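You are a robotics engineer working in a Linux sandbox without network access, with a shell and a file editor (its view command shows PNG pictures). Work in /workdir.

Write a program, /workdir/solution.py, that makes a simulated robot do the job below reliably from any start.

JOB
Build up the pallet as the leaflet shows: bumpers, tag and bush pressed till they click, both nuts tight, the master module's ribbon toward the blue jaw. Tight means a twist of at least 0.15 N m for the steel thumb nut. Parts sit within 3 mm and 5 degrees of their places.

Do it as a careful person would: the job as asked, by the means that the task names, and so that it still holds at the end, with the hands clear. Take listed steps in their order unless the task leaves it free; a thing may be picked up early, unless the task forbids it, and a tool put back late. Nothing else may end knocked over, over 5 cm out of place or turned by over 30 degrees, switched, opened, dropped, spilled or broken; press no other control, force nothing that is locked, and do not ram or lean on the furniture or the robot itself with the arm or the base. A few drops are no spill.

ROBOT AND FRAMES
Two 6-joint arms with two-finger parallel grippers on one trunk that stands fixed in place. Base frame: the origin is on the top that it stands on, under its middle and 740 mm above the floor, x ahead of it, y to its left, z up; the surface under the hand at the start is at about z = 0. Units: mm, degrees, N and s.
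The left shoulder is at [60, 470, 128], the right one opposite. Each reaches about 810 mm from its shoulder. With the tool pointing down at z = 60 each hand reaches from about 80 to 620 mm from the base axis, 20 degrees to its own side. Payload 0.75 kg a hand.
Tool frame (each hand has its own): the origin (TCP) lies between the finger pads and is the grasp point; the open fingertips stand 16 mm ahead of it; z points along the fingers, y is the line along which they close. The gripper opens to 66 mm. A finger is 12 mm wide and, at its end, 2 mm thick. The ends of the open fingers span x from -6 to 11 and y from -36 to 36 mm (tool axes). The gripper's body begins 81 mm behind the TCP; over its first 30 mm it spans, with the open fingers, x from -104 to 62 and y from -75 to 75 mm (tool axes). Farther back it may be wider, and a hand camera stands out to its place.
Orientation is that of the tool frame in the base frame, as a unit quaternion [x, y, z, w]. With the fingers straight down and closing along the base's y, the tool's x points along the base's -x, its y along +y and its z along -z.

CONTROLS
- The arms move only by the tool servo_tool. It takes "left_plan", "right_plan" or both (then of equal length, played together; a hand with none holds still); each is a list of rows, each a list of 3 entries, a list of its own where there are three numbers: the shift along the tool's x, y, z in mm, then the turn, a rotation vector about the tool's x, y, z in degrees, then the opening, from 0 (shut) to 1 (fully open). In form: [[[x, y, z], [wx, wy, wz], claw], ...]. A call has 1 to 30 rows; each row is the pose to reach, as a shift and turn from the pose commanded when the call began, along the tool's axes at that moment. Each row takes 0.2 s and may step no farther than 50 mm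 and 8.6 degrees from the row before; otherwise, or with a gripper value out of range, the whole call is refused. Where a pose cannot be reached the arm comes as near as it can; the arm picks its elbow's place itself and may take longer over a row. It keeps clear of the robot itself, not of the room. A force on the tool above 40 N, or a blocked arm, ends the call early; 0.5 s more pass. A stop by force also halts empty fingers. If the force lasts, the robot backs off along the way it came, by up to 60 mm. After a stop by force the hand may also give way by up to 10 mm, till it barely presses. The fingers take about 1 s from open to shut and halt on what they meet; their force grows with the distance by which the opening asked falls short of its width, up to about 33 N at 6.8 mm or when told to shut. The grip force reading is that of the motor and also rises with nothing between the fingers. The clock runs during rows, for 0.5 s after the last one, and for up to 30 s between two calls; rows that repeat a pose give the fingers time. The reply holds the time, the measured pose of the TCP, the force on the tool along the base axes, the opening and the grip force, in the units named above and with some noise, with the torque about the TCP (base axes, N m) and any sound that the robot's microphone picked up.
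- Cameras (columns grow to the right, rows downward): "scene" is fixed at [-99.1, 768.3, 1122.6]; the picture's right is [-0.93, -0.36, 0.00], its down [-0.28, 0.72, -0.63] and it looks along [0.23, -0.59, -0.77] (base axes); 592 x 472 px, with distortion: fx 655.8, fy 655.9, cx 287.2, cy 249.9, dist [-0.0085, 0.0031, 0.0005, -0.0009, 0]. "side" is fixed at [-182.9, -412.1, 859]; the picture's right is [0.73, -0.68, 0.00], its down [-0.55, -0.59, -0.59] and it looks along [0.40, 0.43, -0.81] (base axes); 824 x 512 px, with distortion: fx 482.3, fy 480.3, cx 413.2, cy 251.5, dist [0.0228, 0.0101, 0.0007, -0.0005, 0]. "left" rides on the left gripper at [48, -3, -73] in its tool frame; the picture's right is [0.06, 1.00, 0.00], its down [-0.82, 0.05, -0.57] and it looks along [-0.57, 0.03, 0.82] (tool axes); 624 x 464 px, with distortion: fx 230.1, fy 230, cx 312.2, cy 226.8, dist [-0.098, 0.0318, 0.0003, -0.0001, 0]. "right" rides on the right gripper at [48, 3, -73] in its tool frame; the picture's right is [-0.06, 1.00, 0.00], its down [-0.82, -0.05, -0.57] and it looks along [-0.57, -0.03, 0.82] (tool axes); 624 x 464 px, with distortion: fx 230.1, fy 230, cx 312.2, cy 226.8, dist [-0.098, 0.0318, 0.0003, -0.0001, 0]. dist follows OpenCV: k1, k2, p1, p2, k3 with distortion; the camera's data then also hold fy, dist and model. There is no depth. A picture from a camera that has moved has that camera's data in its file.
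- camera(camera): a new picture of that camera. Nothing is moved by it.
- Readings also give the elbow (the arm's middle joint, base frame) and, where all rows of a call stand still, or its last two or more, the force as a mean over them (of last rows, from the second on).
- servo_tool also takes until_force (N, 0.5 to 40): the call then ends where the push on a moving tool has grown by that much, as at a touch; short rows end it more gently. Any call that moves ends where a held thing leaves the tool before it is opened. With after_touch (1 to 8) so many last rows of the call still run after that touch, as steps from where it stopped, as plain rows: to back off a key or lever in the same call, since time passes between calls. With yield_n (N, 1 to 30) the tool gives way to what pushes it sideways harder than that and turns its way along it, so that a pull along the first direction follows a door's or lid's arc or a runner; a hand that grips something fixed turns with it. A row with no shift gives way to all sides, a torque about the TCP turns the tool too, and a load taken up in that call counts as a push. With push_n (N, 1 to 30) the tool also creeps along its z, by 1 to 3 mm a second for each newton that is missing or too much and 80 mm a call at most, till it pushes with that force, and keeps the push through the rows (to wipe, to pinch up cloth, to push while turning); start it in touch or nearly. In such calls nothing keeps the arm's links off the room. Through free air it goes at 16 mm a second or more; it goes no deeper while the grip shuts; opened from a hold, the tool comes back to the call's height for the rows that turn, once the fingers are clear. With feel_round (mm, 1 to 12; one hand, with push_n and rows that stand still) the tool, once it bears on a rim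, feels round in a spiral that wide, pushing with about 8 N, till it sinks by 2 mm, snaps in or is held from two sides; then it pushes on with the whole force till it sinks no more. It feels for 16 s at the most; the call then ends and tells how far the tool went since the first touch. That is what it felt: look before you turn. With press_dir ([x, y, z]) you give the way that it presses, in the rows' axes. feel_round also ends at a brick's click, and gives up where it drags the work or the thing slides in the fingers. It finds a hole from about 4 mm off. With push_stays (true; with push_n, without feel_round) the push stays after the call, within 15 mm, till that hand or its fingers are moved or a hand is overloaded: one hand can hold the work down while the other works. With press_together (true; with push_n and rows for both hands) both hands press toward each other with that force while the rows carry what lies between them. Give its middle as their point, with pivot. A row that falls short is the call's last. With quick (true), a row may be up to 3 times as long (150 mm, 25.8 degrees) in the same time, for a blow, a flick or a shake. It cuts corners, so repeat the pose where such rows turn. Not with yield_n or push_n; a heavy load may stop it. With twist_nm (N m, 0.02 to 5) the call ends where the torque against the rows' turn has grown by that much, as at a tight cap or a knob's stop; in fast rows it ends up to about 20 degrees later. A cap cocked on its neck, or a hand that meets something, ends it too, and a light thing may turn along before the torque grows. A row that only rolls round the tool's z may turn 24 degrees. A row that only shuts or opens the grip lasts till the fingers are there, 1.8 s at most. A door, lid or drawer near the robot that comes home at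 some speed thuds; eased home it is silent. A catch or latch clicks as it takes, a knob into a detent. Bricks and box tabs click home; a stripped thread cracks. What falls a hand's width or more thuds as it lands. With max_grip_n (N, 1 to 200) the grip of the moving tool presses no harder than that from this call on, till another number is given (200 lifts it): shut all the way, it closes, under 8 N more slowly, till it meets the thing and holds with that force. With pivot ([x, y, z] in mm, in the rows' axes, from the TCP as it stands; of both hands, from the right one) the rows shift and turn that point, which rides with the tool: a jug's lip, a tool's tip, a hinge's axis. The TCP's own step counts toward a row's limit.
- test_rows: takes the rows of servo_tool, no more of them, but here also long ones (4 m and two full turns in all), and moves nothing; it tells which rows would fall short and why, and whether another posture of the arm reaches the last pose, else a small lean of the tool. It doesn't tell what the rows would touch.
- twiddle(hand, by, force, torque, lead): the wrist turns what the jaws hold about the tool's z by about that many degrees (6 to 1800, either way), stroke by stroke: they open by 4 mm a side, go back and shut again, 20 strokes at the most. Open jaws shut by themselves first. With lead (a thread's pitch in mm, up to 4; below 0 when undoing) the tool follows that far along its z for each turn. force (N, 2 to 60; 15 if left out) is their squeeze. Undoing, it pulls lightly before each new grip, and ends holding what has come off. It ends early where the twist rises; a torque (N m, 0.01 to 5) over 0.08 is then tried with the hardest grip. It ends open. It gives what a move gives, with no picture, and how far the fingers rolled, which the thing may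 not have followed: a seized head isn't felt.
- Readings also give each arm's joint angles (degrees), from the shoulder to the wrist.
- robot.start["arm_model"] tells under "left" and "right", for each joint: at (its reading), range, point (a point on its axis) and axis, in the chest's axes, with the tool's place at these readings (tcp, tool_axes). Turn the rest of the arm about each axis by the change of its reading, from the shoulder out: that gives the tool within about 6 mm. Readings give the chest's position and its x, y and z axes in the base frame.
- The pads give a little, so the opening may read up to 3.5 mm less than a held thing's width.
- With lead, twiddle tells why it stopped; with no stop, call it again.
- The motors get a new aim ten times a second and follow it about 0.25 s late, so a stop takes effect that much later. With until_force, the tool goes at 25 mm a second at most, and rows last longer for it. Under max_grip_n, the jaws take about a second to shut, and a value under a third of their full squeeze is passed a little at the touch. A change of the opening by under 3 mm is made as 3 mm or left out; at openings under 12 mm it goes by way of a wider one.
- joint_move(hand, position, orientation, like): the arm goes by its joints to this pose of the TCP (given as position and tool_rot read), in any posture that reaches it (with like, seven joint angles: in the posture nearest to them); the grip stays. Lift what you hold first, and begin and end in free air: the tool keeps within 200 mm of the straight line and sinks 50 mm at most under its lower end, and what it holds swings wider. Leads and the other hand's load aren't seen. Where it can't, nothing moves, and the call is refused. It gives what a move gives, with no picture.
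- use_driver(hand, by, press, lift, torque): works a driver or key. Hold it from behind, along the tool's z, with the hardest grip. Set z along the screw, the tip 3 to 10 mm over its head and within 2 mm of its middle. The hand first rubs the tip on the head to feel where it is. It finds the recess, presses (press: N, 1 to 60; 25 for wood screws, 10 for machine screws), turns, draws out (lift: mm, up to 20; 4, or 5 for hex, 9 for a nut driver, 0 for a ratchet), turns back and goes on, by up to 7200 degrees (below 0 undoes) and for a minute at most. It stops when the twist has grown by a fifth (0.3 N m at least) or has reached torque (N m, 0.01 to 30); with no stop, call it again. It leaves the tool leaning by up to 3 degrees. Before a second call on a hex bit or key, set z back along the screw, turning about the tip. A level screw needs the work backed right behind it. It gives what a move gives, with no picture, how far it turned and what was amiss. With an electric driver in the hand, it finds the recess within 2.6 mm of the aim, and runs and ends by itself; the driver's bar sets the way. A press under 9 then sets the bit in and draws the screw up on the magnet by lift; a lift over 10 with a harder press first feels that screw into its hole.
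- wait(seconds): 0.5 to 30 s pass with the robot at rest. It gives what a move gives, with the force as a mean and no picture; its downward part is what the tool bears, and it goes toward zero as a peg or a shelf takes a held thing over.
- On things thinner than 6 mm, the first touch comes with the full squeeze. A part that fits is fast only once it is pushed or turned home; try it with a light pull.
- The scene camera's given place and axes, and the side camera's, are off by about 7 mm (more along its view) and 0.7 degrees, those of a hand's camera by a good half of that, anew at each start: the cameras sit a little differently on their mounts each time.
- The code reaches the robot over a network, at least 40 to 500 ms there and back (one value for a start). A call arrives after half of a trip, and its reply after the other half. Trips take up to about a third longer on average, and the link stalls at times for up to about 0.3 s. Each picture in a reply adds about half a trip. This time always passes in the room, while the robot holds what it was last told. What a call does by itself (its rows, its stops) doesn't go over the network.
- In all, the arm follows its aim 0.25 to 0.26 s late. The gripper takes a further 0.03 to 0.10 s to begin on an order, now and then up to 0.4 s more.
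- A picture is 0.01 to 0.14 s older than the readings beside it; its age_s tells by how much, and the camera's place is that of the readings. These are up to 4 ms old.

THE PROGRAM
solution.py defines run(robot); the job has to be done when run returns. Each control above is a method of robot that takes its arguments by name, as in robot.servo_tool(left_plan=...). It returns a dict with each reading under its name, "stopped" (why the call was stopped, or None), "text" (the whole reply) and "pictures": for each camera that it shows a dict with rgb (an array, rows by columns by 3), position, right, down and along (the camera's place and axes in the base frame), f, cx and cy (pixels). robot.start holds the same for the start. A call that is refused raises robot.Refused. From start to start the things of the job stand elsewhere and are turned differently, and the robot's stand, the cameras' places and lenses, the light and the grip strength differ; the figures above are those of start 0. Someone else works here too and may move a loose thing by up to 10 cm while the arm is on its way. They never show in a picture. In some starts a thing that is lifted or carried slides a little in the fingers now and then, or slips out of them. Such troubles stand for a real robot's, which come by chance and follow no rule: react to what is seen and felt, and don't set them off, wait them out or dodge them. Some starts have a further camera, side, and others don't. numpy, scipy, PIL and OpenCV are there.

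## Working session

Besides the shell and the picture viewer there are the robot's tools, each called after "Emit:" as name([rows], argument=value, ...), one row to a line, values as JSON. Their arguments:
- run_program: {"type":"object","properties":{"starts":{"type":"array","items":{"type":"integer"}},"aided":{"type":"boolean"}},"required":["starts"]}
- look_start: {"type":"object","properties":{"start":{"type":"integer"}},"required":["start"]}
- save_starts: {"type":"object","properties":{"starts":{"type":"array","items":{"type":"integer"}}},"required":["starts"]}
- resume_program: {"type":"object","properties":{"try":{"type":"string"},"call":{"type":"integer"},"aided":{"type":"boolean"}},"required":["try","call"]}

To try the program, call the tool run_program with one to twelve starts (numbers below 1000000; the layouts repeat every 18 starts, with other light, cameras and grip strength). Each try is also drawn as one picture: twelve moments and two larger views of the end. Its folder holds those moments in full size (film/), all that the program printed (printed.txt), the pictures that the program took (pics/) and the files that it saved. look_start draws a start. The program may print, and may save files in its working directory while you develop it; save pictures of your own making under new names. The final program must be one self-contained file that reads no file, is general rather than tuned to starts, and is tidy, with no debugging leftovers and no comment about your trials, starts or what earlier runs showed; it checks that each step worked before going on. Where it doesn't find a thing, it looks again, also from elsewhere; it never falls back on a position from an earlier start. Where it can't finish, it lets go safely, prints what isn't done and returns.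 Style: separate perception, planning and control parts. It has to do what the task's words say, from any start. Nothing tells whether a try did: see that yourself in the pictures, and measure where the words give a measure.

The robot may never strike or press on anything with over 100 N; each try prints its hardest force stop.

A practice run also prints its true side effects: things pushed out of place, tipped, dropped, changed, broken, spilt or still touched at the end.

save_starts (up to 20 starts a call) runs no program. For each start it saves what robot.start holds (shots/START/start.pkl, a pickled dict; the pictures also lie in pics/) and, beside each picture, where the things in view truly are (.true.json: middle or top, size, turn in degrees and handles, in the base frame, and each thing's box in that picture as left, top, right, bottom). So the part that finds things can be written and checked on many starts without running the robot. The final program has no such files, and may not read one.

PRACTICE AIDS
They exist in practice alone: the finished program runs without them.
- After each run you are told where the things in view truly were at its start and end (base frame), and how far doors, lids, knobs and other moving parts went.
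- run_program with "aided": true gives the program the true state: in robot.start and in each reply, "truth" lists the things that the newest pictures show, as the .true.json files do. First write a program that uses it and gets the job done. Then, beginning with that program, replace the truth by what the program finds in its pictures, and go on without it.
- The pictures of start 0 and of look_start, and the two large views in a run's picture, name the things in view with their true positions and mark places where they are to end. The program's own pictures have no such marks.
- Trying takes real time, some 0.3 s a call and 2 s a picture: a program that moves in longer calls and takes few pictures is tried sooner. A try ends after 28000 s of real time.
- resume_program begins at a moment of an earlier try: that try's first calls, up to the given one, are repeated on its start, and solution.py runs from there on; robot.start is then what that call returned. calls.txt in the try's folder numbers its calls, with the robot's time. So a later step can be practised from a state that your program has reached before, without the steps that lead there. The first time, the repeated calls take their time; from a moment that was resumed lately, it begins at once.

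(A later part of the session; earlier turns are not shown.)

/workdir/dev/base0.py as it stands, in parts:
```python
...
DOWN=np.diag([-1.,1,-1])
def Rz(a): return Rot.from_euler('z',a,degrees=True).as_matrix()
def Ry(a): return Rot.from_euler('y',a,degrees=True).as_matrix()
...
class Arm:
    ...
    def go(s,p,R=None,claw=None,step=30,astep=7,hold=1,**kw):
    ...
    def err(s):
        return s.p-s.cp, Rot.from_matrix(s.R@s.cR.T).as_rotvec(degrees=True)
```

View /tmp/a.png

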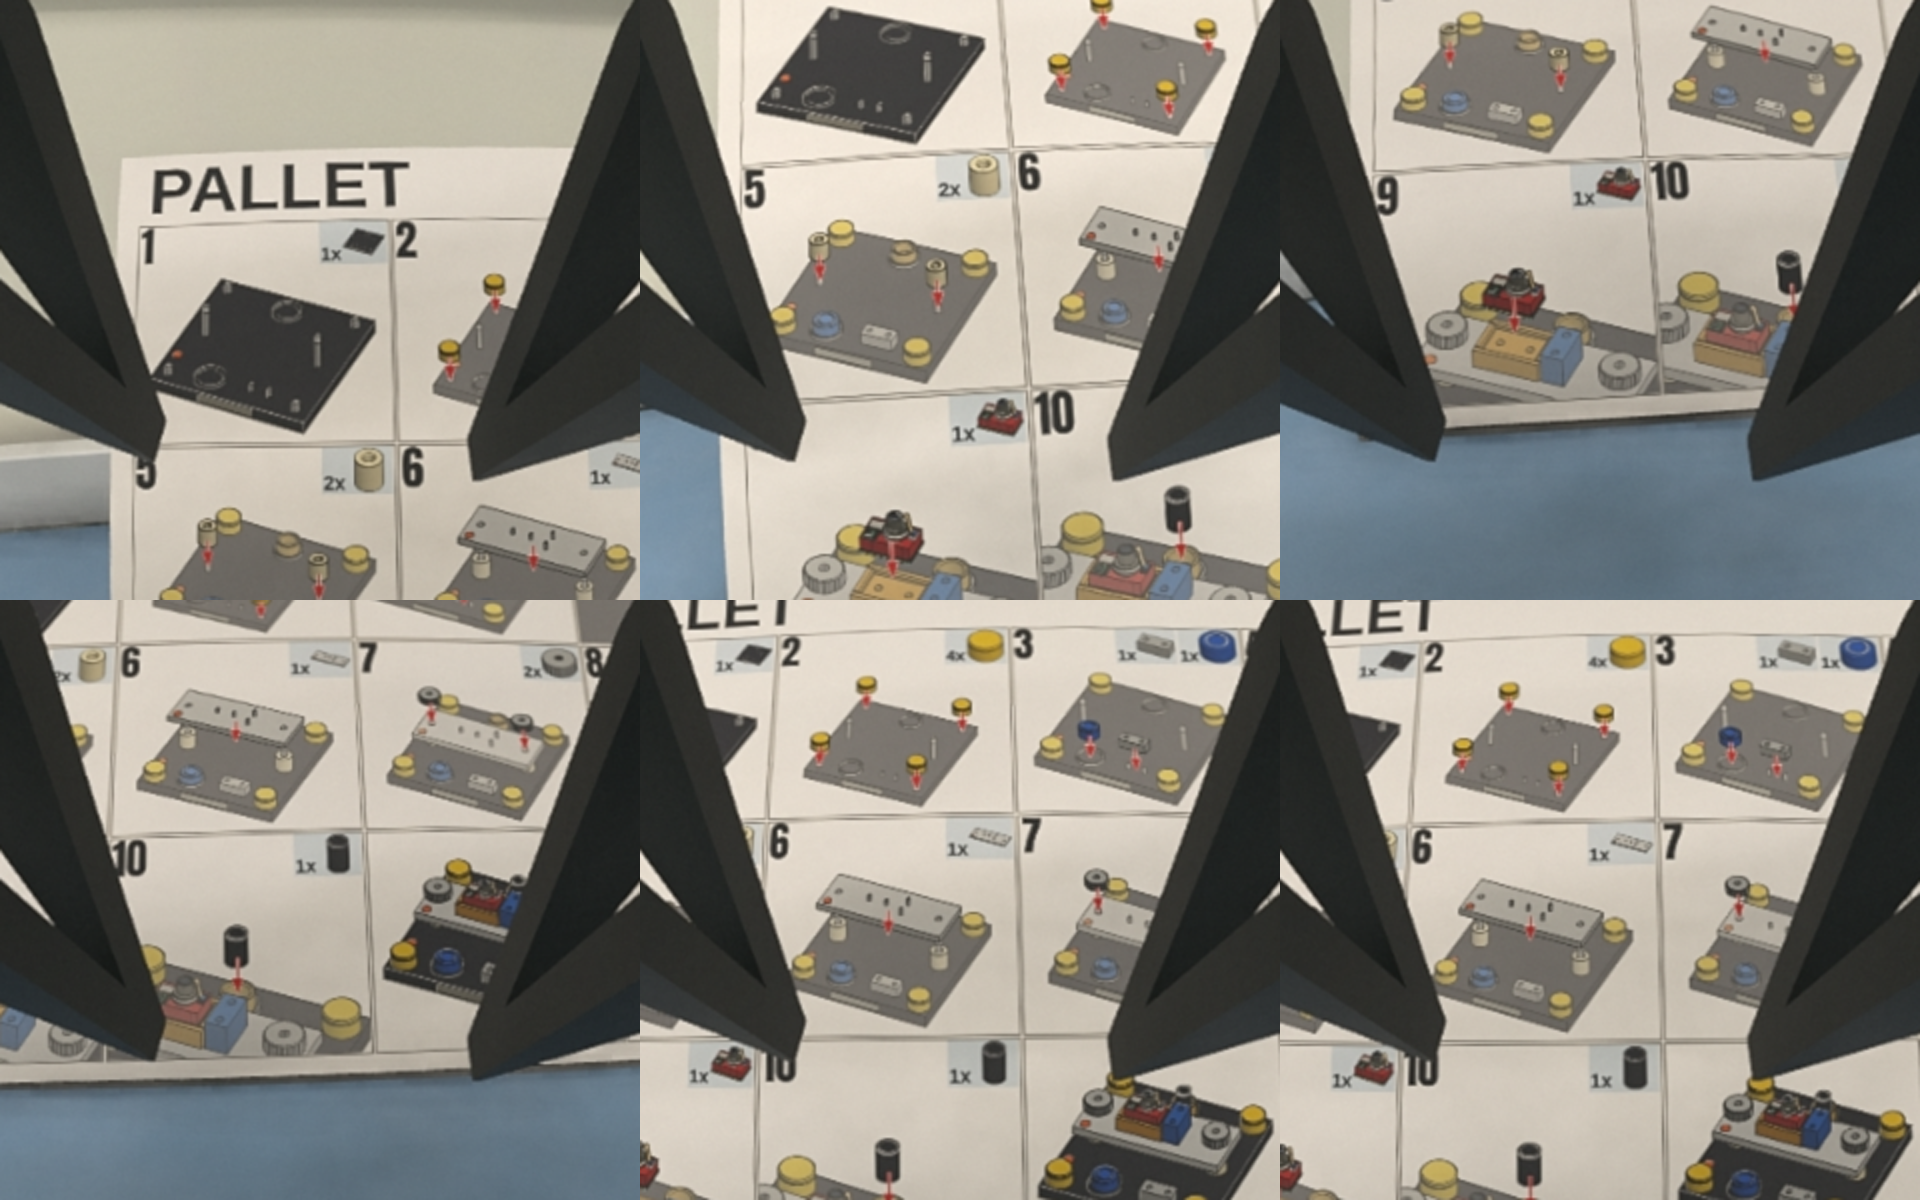

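View /tmp/b.png

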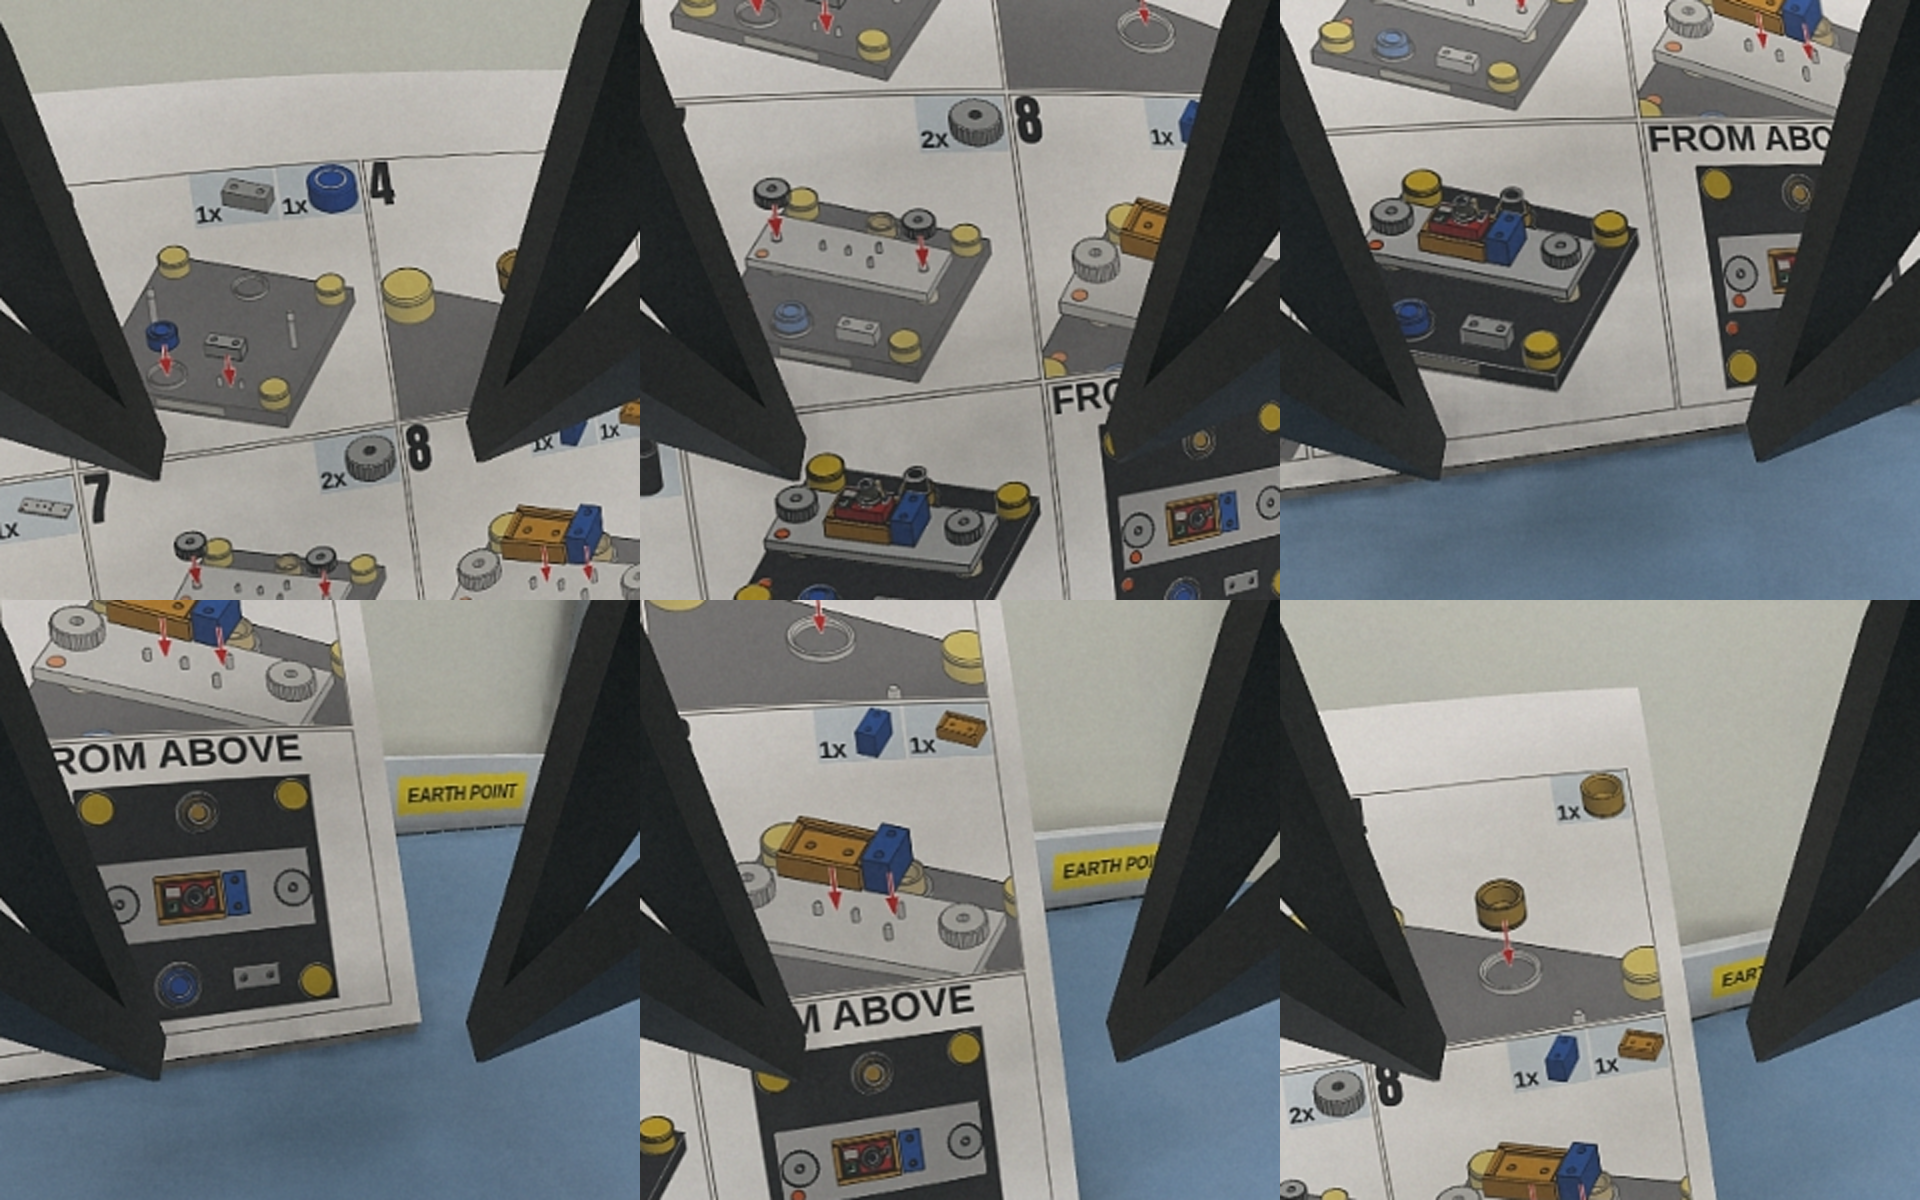

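```bash
cd /workdir; cat dev/base0.py > solution.py; cat >> solution.py <<'E'
def run(robot):
    L=Arm(robot,'left'); Rr=Arm(robot,'right')
    log=[]
    def look(A,target,yaw,h,back=0,tilt=0,name=''):
        R=Rz(yaw)@Ry(tilt)@DOWN
        p=np.array([target[0],target[1],h])-Rz(yaw)@np.array([back,0,0])
        r=A.go(p,R,hold=2)
        print(name,A.cp,yaw,A.err(),A.F,[k for k in r if 'reach' in k])
        pic=A.pic(); log.append(dict(name=name,side=A.side,p=A.p,R=A.R,q=A.q,cp=A.cp,cR=A.cR,pic=pic,w=A.w))
    c=(263,-6)
    for yaw,h,b in [(0,150,0),(0,110,0),(-45,110,0),(-90,110,0),(-135,110,0),(45,110,0),(90,110,0)]:
        look(L,c,yaw,h,b,name='pallet')
    for t,yaw in [((325,-6),0),((263,-64),0),((205,-30),0),((205,30),0),((263,52),0),((325,58),0)]:
        look(L,t,yaw,85,name='palletnear')
    L.go([263,100,130])
    for t,yaw,h in [((280,310),0,160),((352,331),20,80),((352,331),-70,80),((313,254),-70,65),((249,241),0,60),((228,299),0,60),((289,320),0,60),((269,376),0,60)]:
        look(L,t,yaw,h,name='ltray')
    L.go([280,330,160])
    for t,yaw,h in [((230,-270),0,160),((310,-313),17,70),((310,-313),107,70),((310,-313),-73,70),((290,-249),17,65),((269,-183),17,60),((201,-188),17,60),((152,-250),17,60),((232,-288),17,60)]:
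        look(Rr,t,yaw,h,name='rtray')
    pickle.dump(log,open('log.pkl','wb'))
E
```

```text
(no output)
```

Emit:
run_program(starts=[0], aided=true)

```text
start 0: the program ran to its end; ended at 81 s after 62 calls; force stops 0; side effects: none; picture: runs/004_start0/film.png
truly, at the start (base frame, mm): switch target middle [201.0, -188.0, 10.0], turned 17.0 degrees; spacer pillar middle [269.0, 376.0, 14.0], turned -70.0 degrees; spacer pillar middle [249.0, -346.0, 14.0], turned -73.0 degrees; nest plate middle [352.0, 331.0, 13.0], turned -70.0 degrees; nest insert middle [269.0, -183.0, 11.0], turned -73.0 degrees; jaw block middle [290.0, -249.0, 15.0], turned -73.0 degrees; master module middle [310.0, -313.0, 18.0], turned 107.0 degrees; lens sleeve middle [313.0, 254.0, 16.0], turned -70.0 degrees; corner bumper middle [208.0, 354.0, 11.0], turned -70.0 degrees; corner bumper middle [187.0, -365.0, 11.0], turned -73.0 degrees; corner bumper middle [228.0, 299.0, 11.0], turned -70.0 degrees; corner bumper middle [170.0, -309.0, 11.0], turned -73.0 degrees; steel thumb nut middle [289.0, 320.0, 12.0], turned -70.0 degrees; steel thumb nut middle [232.0, -288.0, 12.0], turned -73.0 degrees; data tag middle [249.0, 241.0, 11.0], turned -70.0 degrees; sleeve bush middle [152.0, -250.0, 11.0], turned -73.0 degrees
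truly, at the end (base frame, mm): switch target middle [201.0, -188.0, 10.0], turned 17.0 degrees; spacer pillar middle [269.0, 376.0, 14.0], turned -70.0 degrees; spacer pillar middle [249.0, -346.0, 14.0], turned -73.0 degrees; nest plate middle [352.0, 331.0, 13.0], turned -70.0 degrees; nest insert middle [269.0, -183.0, 11.0], turned -73.0 degrees; jaw block middle [290.0, -249.0, 15.0], turned -73.0 degrees; master module middle [310.0, -313.0, 18.0], turned 107.0 degrees; lens sleeve middle [313.0, 254.0, 16.0], turned -70.0 degrees; corner bumper middle [208.0, 354.0, 11.0], turned -70.0 degrees; corner bumper middle [187.0, -365.0, 11.0], turned -73.0 degrees; corner bumper middle [228.0, 299.0, 11.0], turned -70.0 degrees; corner bumper middle [170.0, -309.0, 11.0], turned -73.0 degrees; steel thumb nut middle [289.0, 320.0, 12.0], turned -70.0 degrees; steel thumb nut middle [232.0, -288.0, 12.0], turned -73.0 degrees; data tag middle [249.0, 241.0, 11.0], turned -70.0 degrees; sleeve bush middle [152.0, -250.0, 11.0], turned -73.0 degrees
 -6. 110.] 90 (array([ 0.7, -0.4,  3.1]), array([-0.24, -0.41, -0.32])) [ 1.1 -1.1  1.8] []
palletnear [325.  -6.  85.] 0 (array([-1.7, -0.1,  5.5]), array([-0.23, -0.11,  0.  ])) [-6.7 13.8 -2.7] []
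palletnear [263. -64.  85.] 0 (array([2.1, 0.1, 4.5]), array([-0.34, -0.11, -0.11])) [-6.2 16.1 -3. ] []
palletnear [205. -30.  85.] 0 (array([  1.3,   1.5, -14.1]), array([ 1.49,  0.46, -0.11])) [  4.9 -14.6   0.5] []
palletnear [205.  30.  85.] 0 (array([-2.4, -0.5, -9. ]), array([1.26, 0.46, 0.11])) [  2.7 -11.6   0.6] []
palletnear [263.  52.  85.] 0 (array([-1.4,  0.3, -8.6]), array([1.15, 0.57, 0.  ])) [ 1.3 -3.1 -1.2] []
palletnear [325.  58.  85.] 0 (array([-1.8,  0.9,  3.2]), array([-0.34, -0.23,  0.  ])) [-5.8  9.  -2.2] []
ltray [280. 310. 160.] 0 (array([ 1.5, -1.9, -0.9]), array([-0.46,  0.34,  0.  ])) [ 5.4 -4.9  1.1] []
ltray [352. 331.  80.] 20 (array([-4.8, -2.6,  2.6]), array([-0.6 ,  0.13, -0.42])) [-6.1  2.1 -0.2] []
ltray [352. 331.  80.] -70 (array([-2.3,  0.4,  2.7]), array([-0.6 ,  0.14, -0.05])) [-4.6  1.7 -1.9] []
ltray [313. 254.  65.] -70 (array([0.8, 1.7, 4.5]), array([-0.31,  0.36, -0.05])) [-4.3  4.9 -0.1] []
ltray [249. 241.  60.] 0 (array([ 0.8, -0.5, -1.7]), array([0.23, 0.34, 0.11])) [ 4.1 -5.1 -0.7] []
ltray [228. 299.  60.] 0 (array([ 0.4, -1.2,  1. ]), array([0.  , 0.23, 0.11])) [ 4.9 -6.1 -1.5] []
ltray [289. 320.  60.] 0 (array([-3.1,  1.5,  0.4]), array([-0.46,  0.  ,  0.11])) [-5.5  3.2 -0.6] []
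ltray [269. 376.  60.] 0 (array([ 0.2, -2.2, -2.1]), array([-0.46,  0.46,  0.11])) [ 4.9 -3.1 -1.1] []
rtray [ 230. -270.  160.] 0 (array([ 2.3,  1. , -1.5]), array([-0.57,  0.57,  0.  ])) [4.2 4.2 3.1] []
rtray [ 310. -313.   70.] 17 (array([1.1, 1.5, 5.5]), array([ 0.18, -0.44, -0.09])) [0.7 1.4 3.4] []
rtray [ 310. -313.   70.] 107 (array([1.1, 1.8, 2.6]), array([ 0.53, -0.25, -0.17])) [-2.5 -2.3  0.6] []
rtray [ 310. -313.   70.] -73 (array([0.6, 1.2, 1.9]), array([ 0.28, -0.2 , -0.07])) [1.4 0.5 1.3] []
rtray [ 290. -249.   65.] 17 (array([-0.5, -1. ,  0.6]), array([ 0.23,  0.03, -0.32])) [-4.1 -3.8 -1.7] []
rtray [ 269. -183.   60.] 17 (array([ 1.6, -1.9,  2.9]), array([0.23, 0.03, 0.02])) [-2.8 -4.8  0. ] []
rtray [ 201. -188.   60.] 17 (array([ 1.2, -2.2, -1.3]), array([-0.76,  0.47, -0.09])) [ 3.   5.4 -0.3] []
rtray [ 152. -250.   60.] 17 (array([-1.5,  0.3, -2.1]), array([-0.47,  0.05, -0.09])) [2.2 4.8 0.2] []
rtray [ 232. -288.   60.] 17 (array([-2.9, -3.6, -1. ]), array([-0.02,  0.11,  0.02])) [-4.4 -3.8 -0.4] []
```

```bash
cd /workdir; ls runs; cat runs/004_start0/printed.txt
```

```text
002_start3
003_start0
004_start0
pallet [263.  -6. 150.] 0 (array([-0.1,  0.4,  4.9]), array([-0.34, -0.23,  0.  ])) [ 2.2 -6.   3.4] []
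pallet [263.  -6. 110.] 0 (array([ 0.2, -0.9,  8.3]), array([-0.8 , -0.46,  0.  ])) [ 1.9 -3.6  3.9] []
pallet [263.  -6. 110.] -45 (array([0.3, 0.6, 5.3]), array([-0.28, -0.38,  0.08])) [-4.3 11.1 -2.4] []
pallet [263.  -6. 110.] -90 (array([ 0.3, -0.1,  4.3]), array([-0.41, -0.41, -0.16])) [ 1.9 -5.1  3.4] []
pallet [263.  -6. 110.] -135 (array([0.2, 1. , 3.8]), array([-0.12, -0.3 ,  0.18])) [-3.2  6.9 -2.5] []
pallet [263.  -6. 110.] 45 (array([0.5, 0.6, 5.4]), array([-0.08, -0.41, -0.23])) [-0.2  1.2  0.8] []
pallet [263.  -6. 110.] 90 (array([ 0.7, -0.4,  3.1]), array([-0.24, -0.41, -0.32])) [ 1.1 -1.1  1.8] []
palletnear [325.  -6.  85.] 0 (array([-1.7, -0.1,  5.5]), array([-0.23, -0.11,  0.  ])) [-6.7 13.8 -2.7] []
palletnear [263. -64.  85.] 0 (array([2.1, 0.1, 4.5]), array([-0.34, -0.11, -0.11])) [-6.2 16.1 -3. ] []
palletnear [205. -30.  85.] 0 (array([  1.3,   1.5, -14.1]), array([ 1.49,  0.46, -0.11])) [  4.9 -14.6   0.5] []
palletnear [205.  30.  85.] 0 (array([-2.4, -0.5, -9. ]), array([1.26, 0.46, 0.11])) [  2.7 -11.6   0.6] []
palletnear [263.  52.  85.] 0 (array([-1.4,  0.3, -8.6]), array([1.15, 0.57, 0.  ])) [ 1.3 -3.1 -1.2] []
palletnear [325.  58.  85.] 0 (array([-1.8,  0.9,  3.2]), array([-0.34, -0.23,  0.  ])) [-5.8  9.  -2.2] []
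ltray [280. 310. 160.] 0 (array([ 1.5, -1.9, -0.9]), array([-0.46,  0.34,  0.  ])) [ 5.4 -4.9  1.1] []
ltray [352. 331.  80.] 20 (array([-4.8, -2.6,  2.6]), array([-0.6 ,  0.13, -0.42])) [-6.1  2.1 -0.2] []
ltray [352. 331.  80.] -70 (array([-2.3,  0.4,  2.7]), array([-0.6 ,  0.14, -0.05])) [-4.6  1.7 -1.9] []
ltray [313. 254.  65.] -70 (array([0.8, 1.7, 4.5]), array([-0.31,  0.36, -0.05])) [-4.3  4.9 -0.1] []
ltray [249. 241.  60.] 0 (array([ 0.8, -0.5, -1.7]), array([0.23, 0.34, 0.11])) [ 4.1 -5.1 -0.7] []
ltray [228. 299.  60.] 0 (array([ 0.4, -1.2,  1. ]), array([0.  , 0.23, 0.11])) [ 4.9 -6.1 -1.5] []
ltray [289. 320.  60.] 0 (array([-3.1,  1.5,  0.4]), array([-0.46,  0.  ,  0.11])) [-5.5  3.2 -0.6] []
ltray [269. 376.  60.] 0 (array([ 0.2, -2.2, -2.1]), array([-0.46,  0.46,  0.11])) [ 4.9 -3.1 -1.1] []
rtray [ 230. -270.  160.] 0 (array([ 2.3,  1. , -1.5]), array([-0.57,  0.57,  0.  ])) [4.2 4.2 3.1] []
rtray [ 310. -313.   70.] 17 (array([1.1, 1.5, 5.5]), array([ 0.18, -0.44, -0.09])) [0.7 1.4 3.4] []
rtray [ 310. -313.   70.] 107 (array([1.1, 1.8, 2.6]), array([ 0.53, -0.25, -0.17])) [-2.5 -2.3  0.6] []
rtray [ 310. -313.   70.] -73 (array([0.6, 1.2, 1.9]), array([ 0.28, -0.2 , -0.07])) [1.4 0.5 1.3] []
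rtray [ 290. -249.   65.] 17 (array([-0.5, -1. ,  0.6]), array([ 0.23,  0.03, -0.32])) [-4.1 -3.8 -1.7] []
rtray [ 269. -183.   60.] 17 (array([ 1.6, -1.9,  2.9]), array([0.23, 0.03, 0.02])) [-2.8 -4.8  0. ] []
rtray [ 201. -188.   60.] 17 (array([ 1.2, -2.2, -1.3]), array([-0.76,  0.47, -0.09])) [ 3.   5.4 -0.3] []
rtray [ 152. -250.   60.] 17 (array([-1.5,  0.3, -2.1]), array([-0.47,  0.05, -0.09])) [2.2 4.8 0.2] []
rtray [ 232. -288.   60.] 17 (array([-2.9, -3.6, -1. ]), array([-0.02,  0.11,  0.02])) [-4.4 -3.8 -0.4] []
```

```bash
cd /workdir; cat > dev/show.py <<'E'
import cv2,numpy as np
def grid(ims,cols,path,labels=None):
    h=max(i.shape[0] for i in ims); w=max(i.shape[1] for i in ims)
    rows=(len(ims)+cols-1)//cols
    G=np.zeros((rows*h,cols*w,3),np.uint8)
    for k,i in enumerate(ims):
        if i.ndim==2: i=np.dstack([i]*3)
        y,x=(k//cols)*h,(k%cols)*w
        G[y:y+i.shape[0],x:x+i.shape[1]]=i
        if labels is not None: cv2.putText(G,str(labels[k]),(x+4,y+16),0,0.5,(255,0,255),1,cv2.LINE_AA)
    cv2.imwrite(path,G[:,:,::-1])
def zoom(im,f): return cv2.resize(im,None,fx=f,fy=f,interpolation=cv2.INTER_CUBIC)
E
python3 - <<'E'
import sys; sys.path.insert(0,'dev')
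from show import *
import pickle
log=pickle.load(open('runs/004_start0/log.pkl','rb'))
ims=[l['pic']['rgb'] for l in log]
grid([zoom(i[:260,60:564],1.9) for i in ims[:6]],2,'/tmp/a.png',range(6))
grid([zoom(i[:260,60:564],1.9) for i in ims[7:13]],2,'/tmp/b.png',range(7,13))
grid([zoom(i[:240,140:484],1.9) for i in ims[13:21]],3,'/tmp/c.png',range(13,21))
grid([zoom(i[:240,140:484],1.9) for i in ims[21:30]],3,'/tmp/d.png',range(21,30))
E
```

```text
(no output)
```

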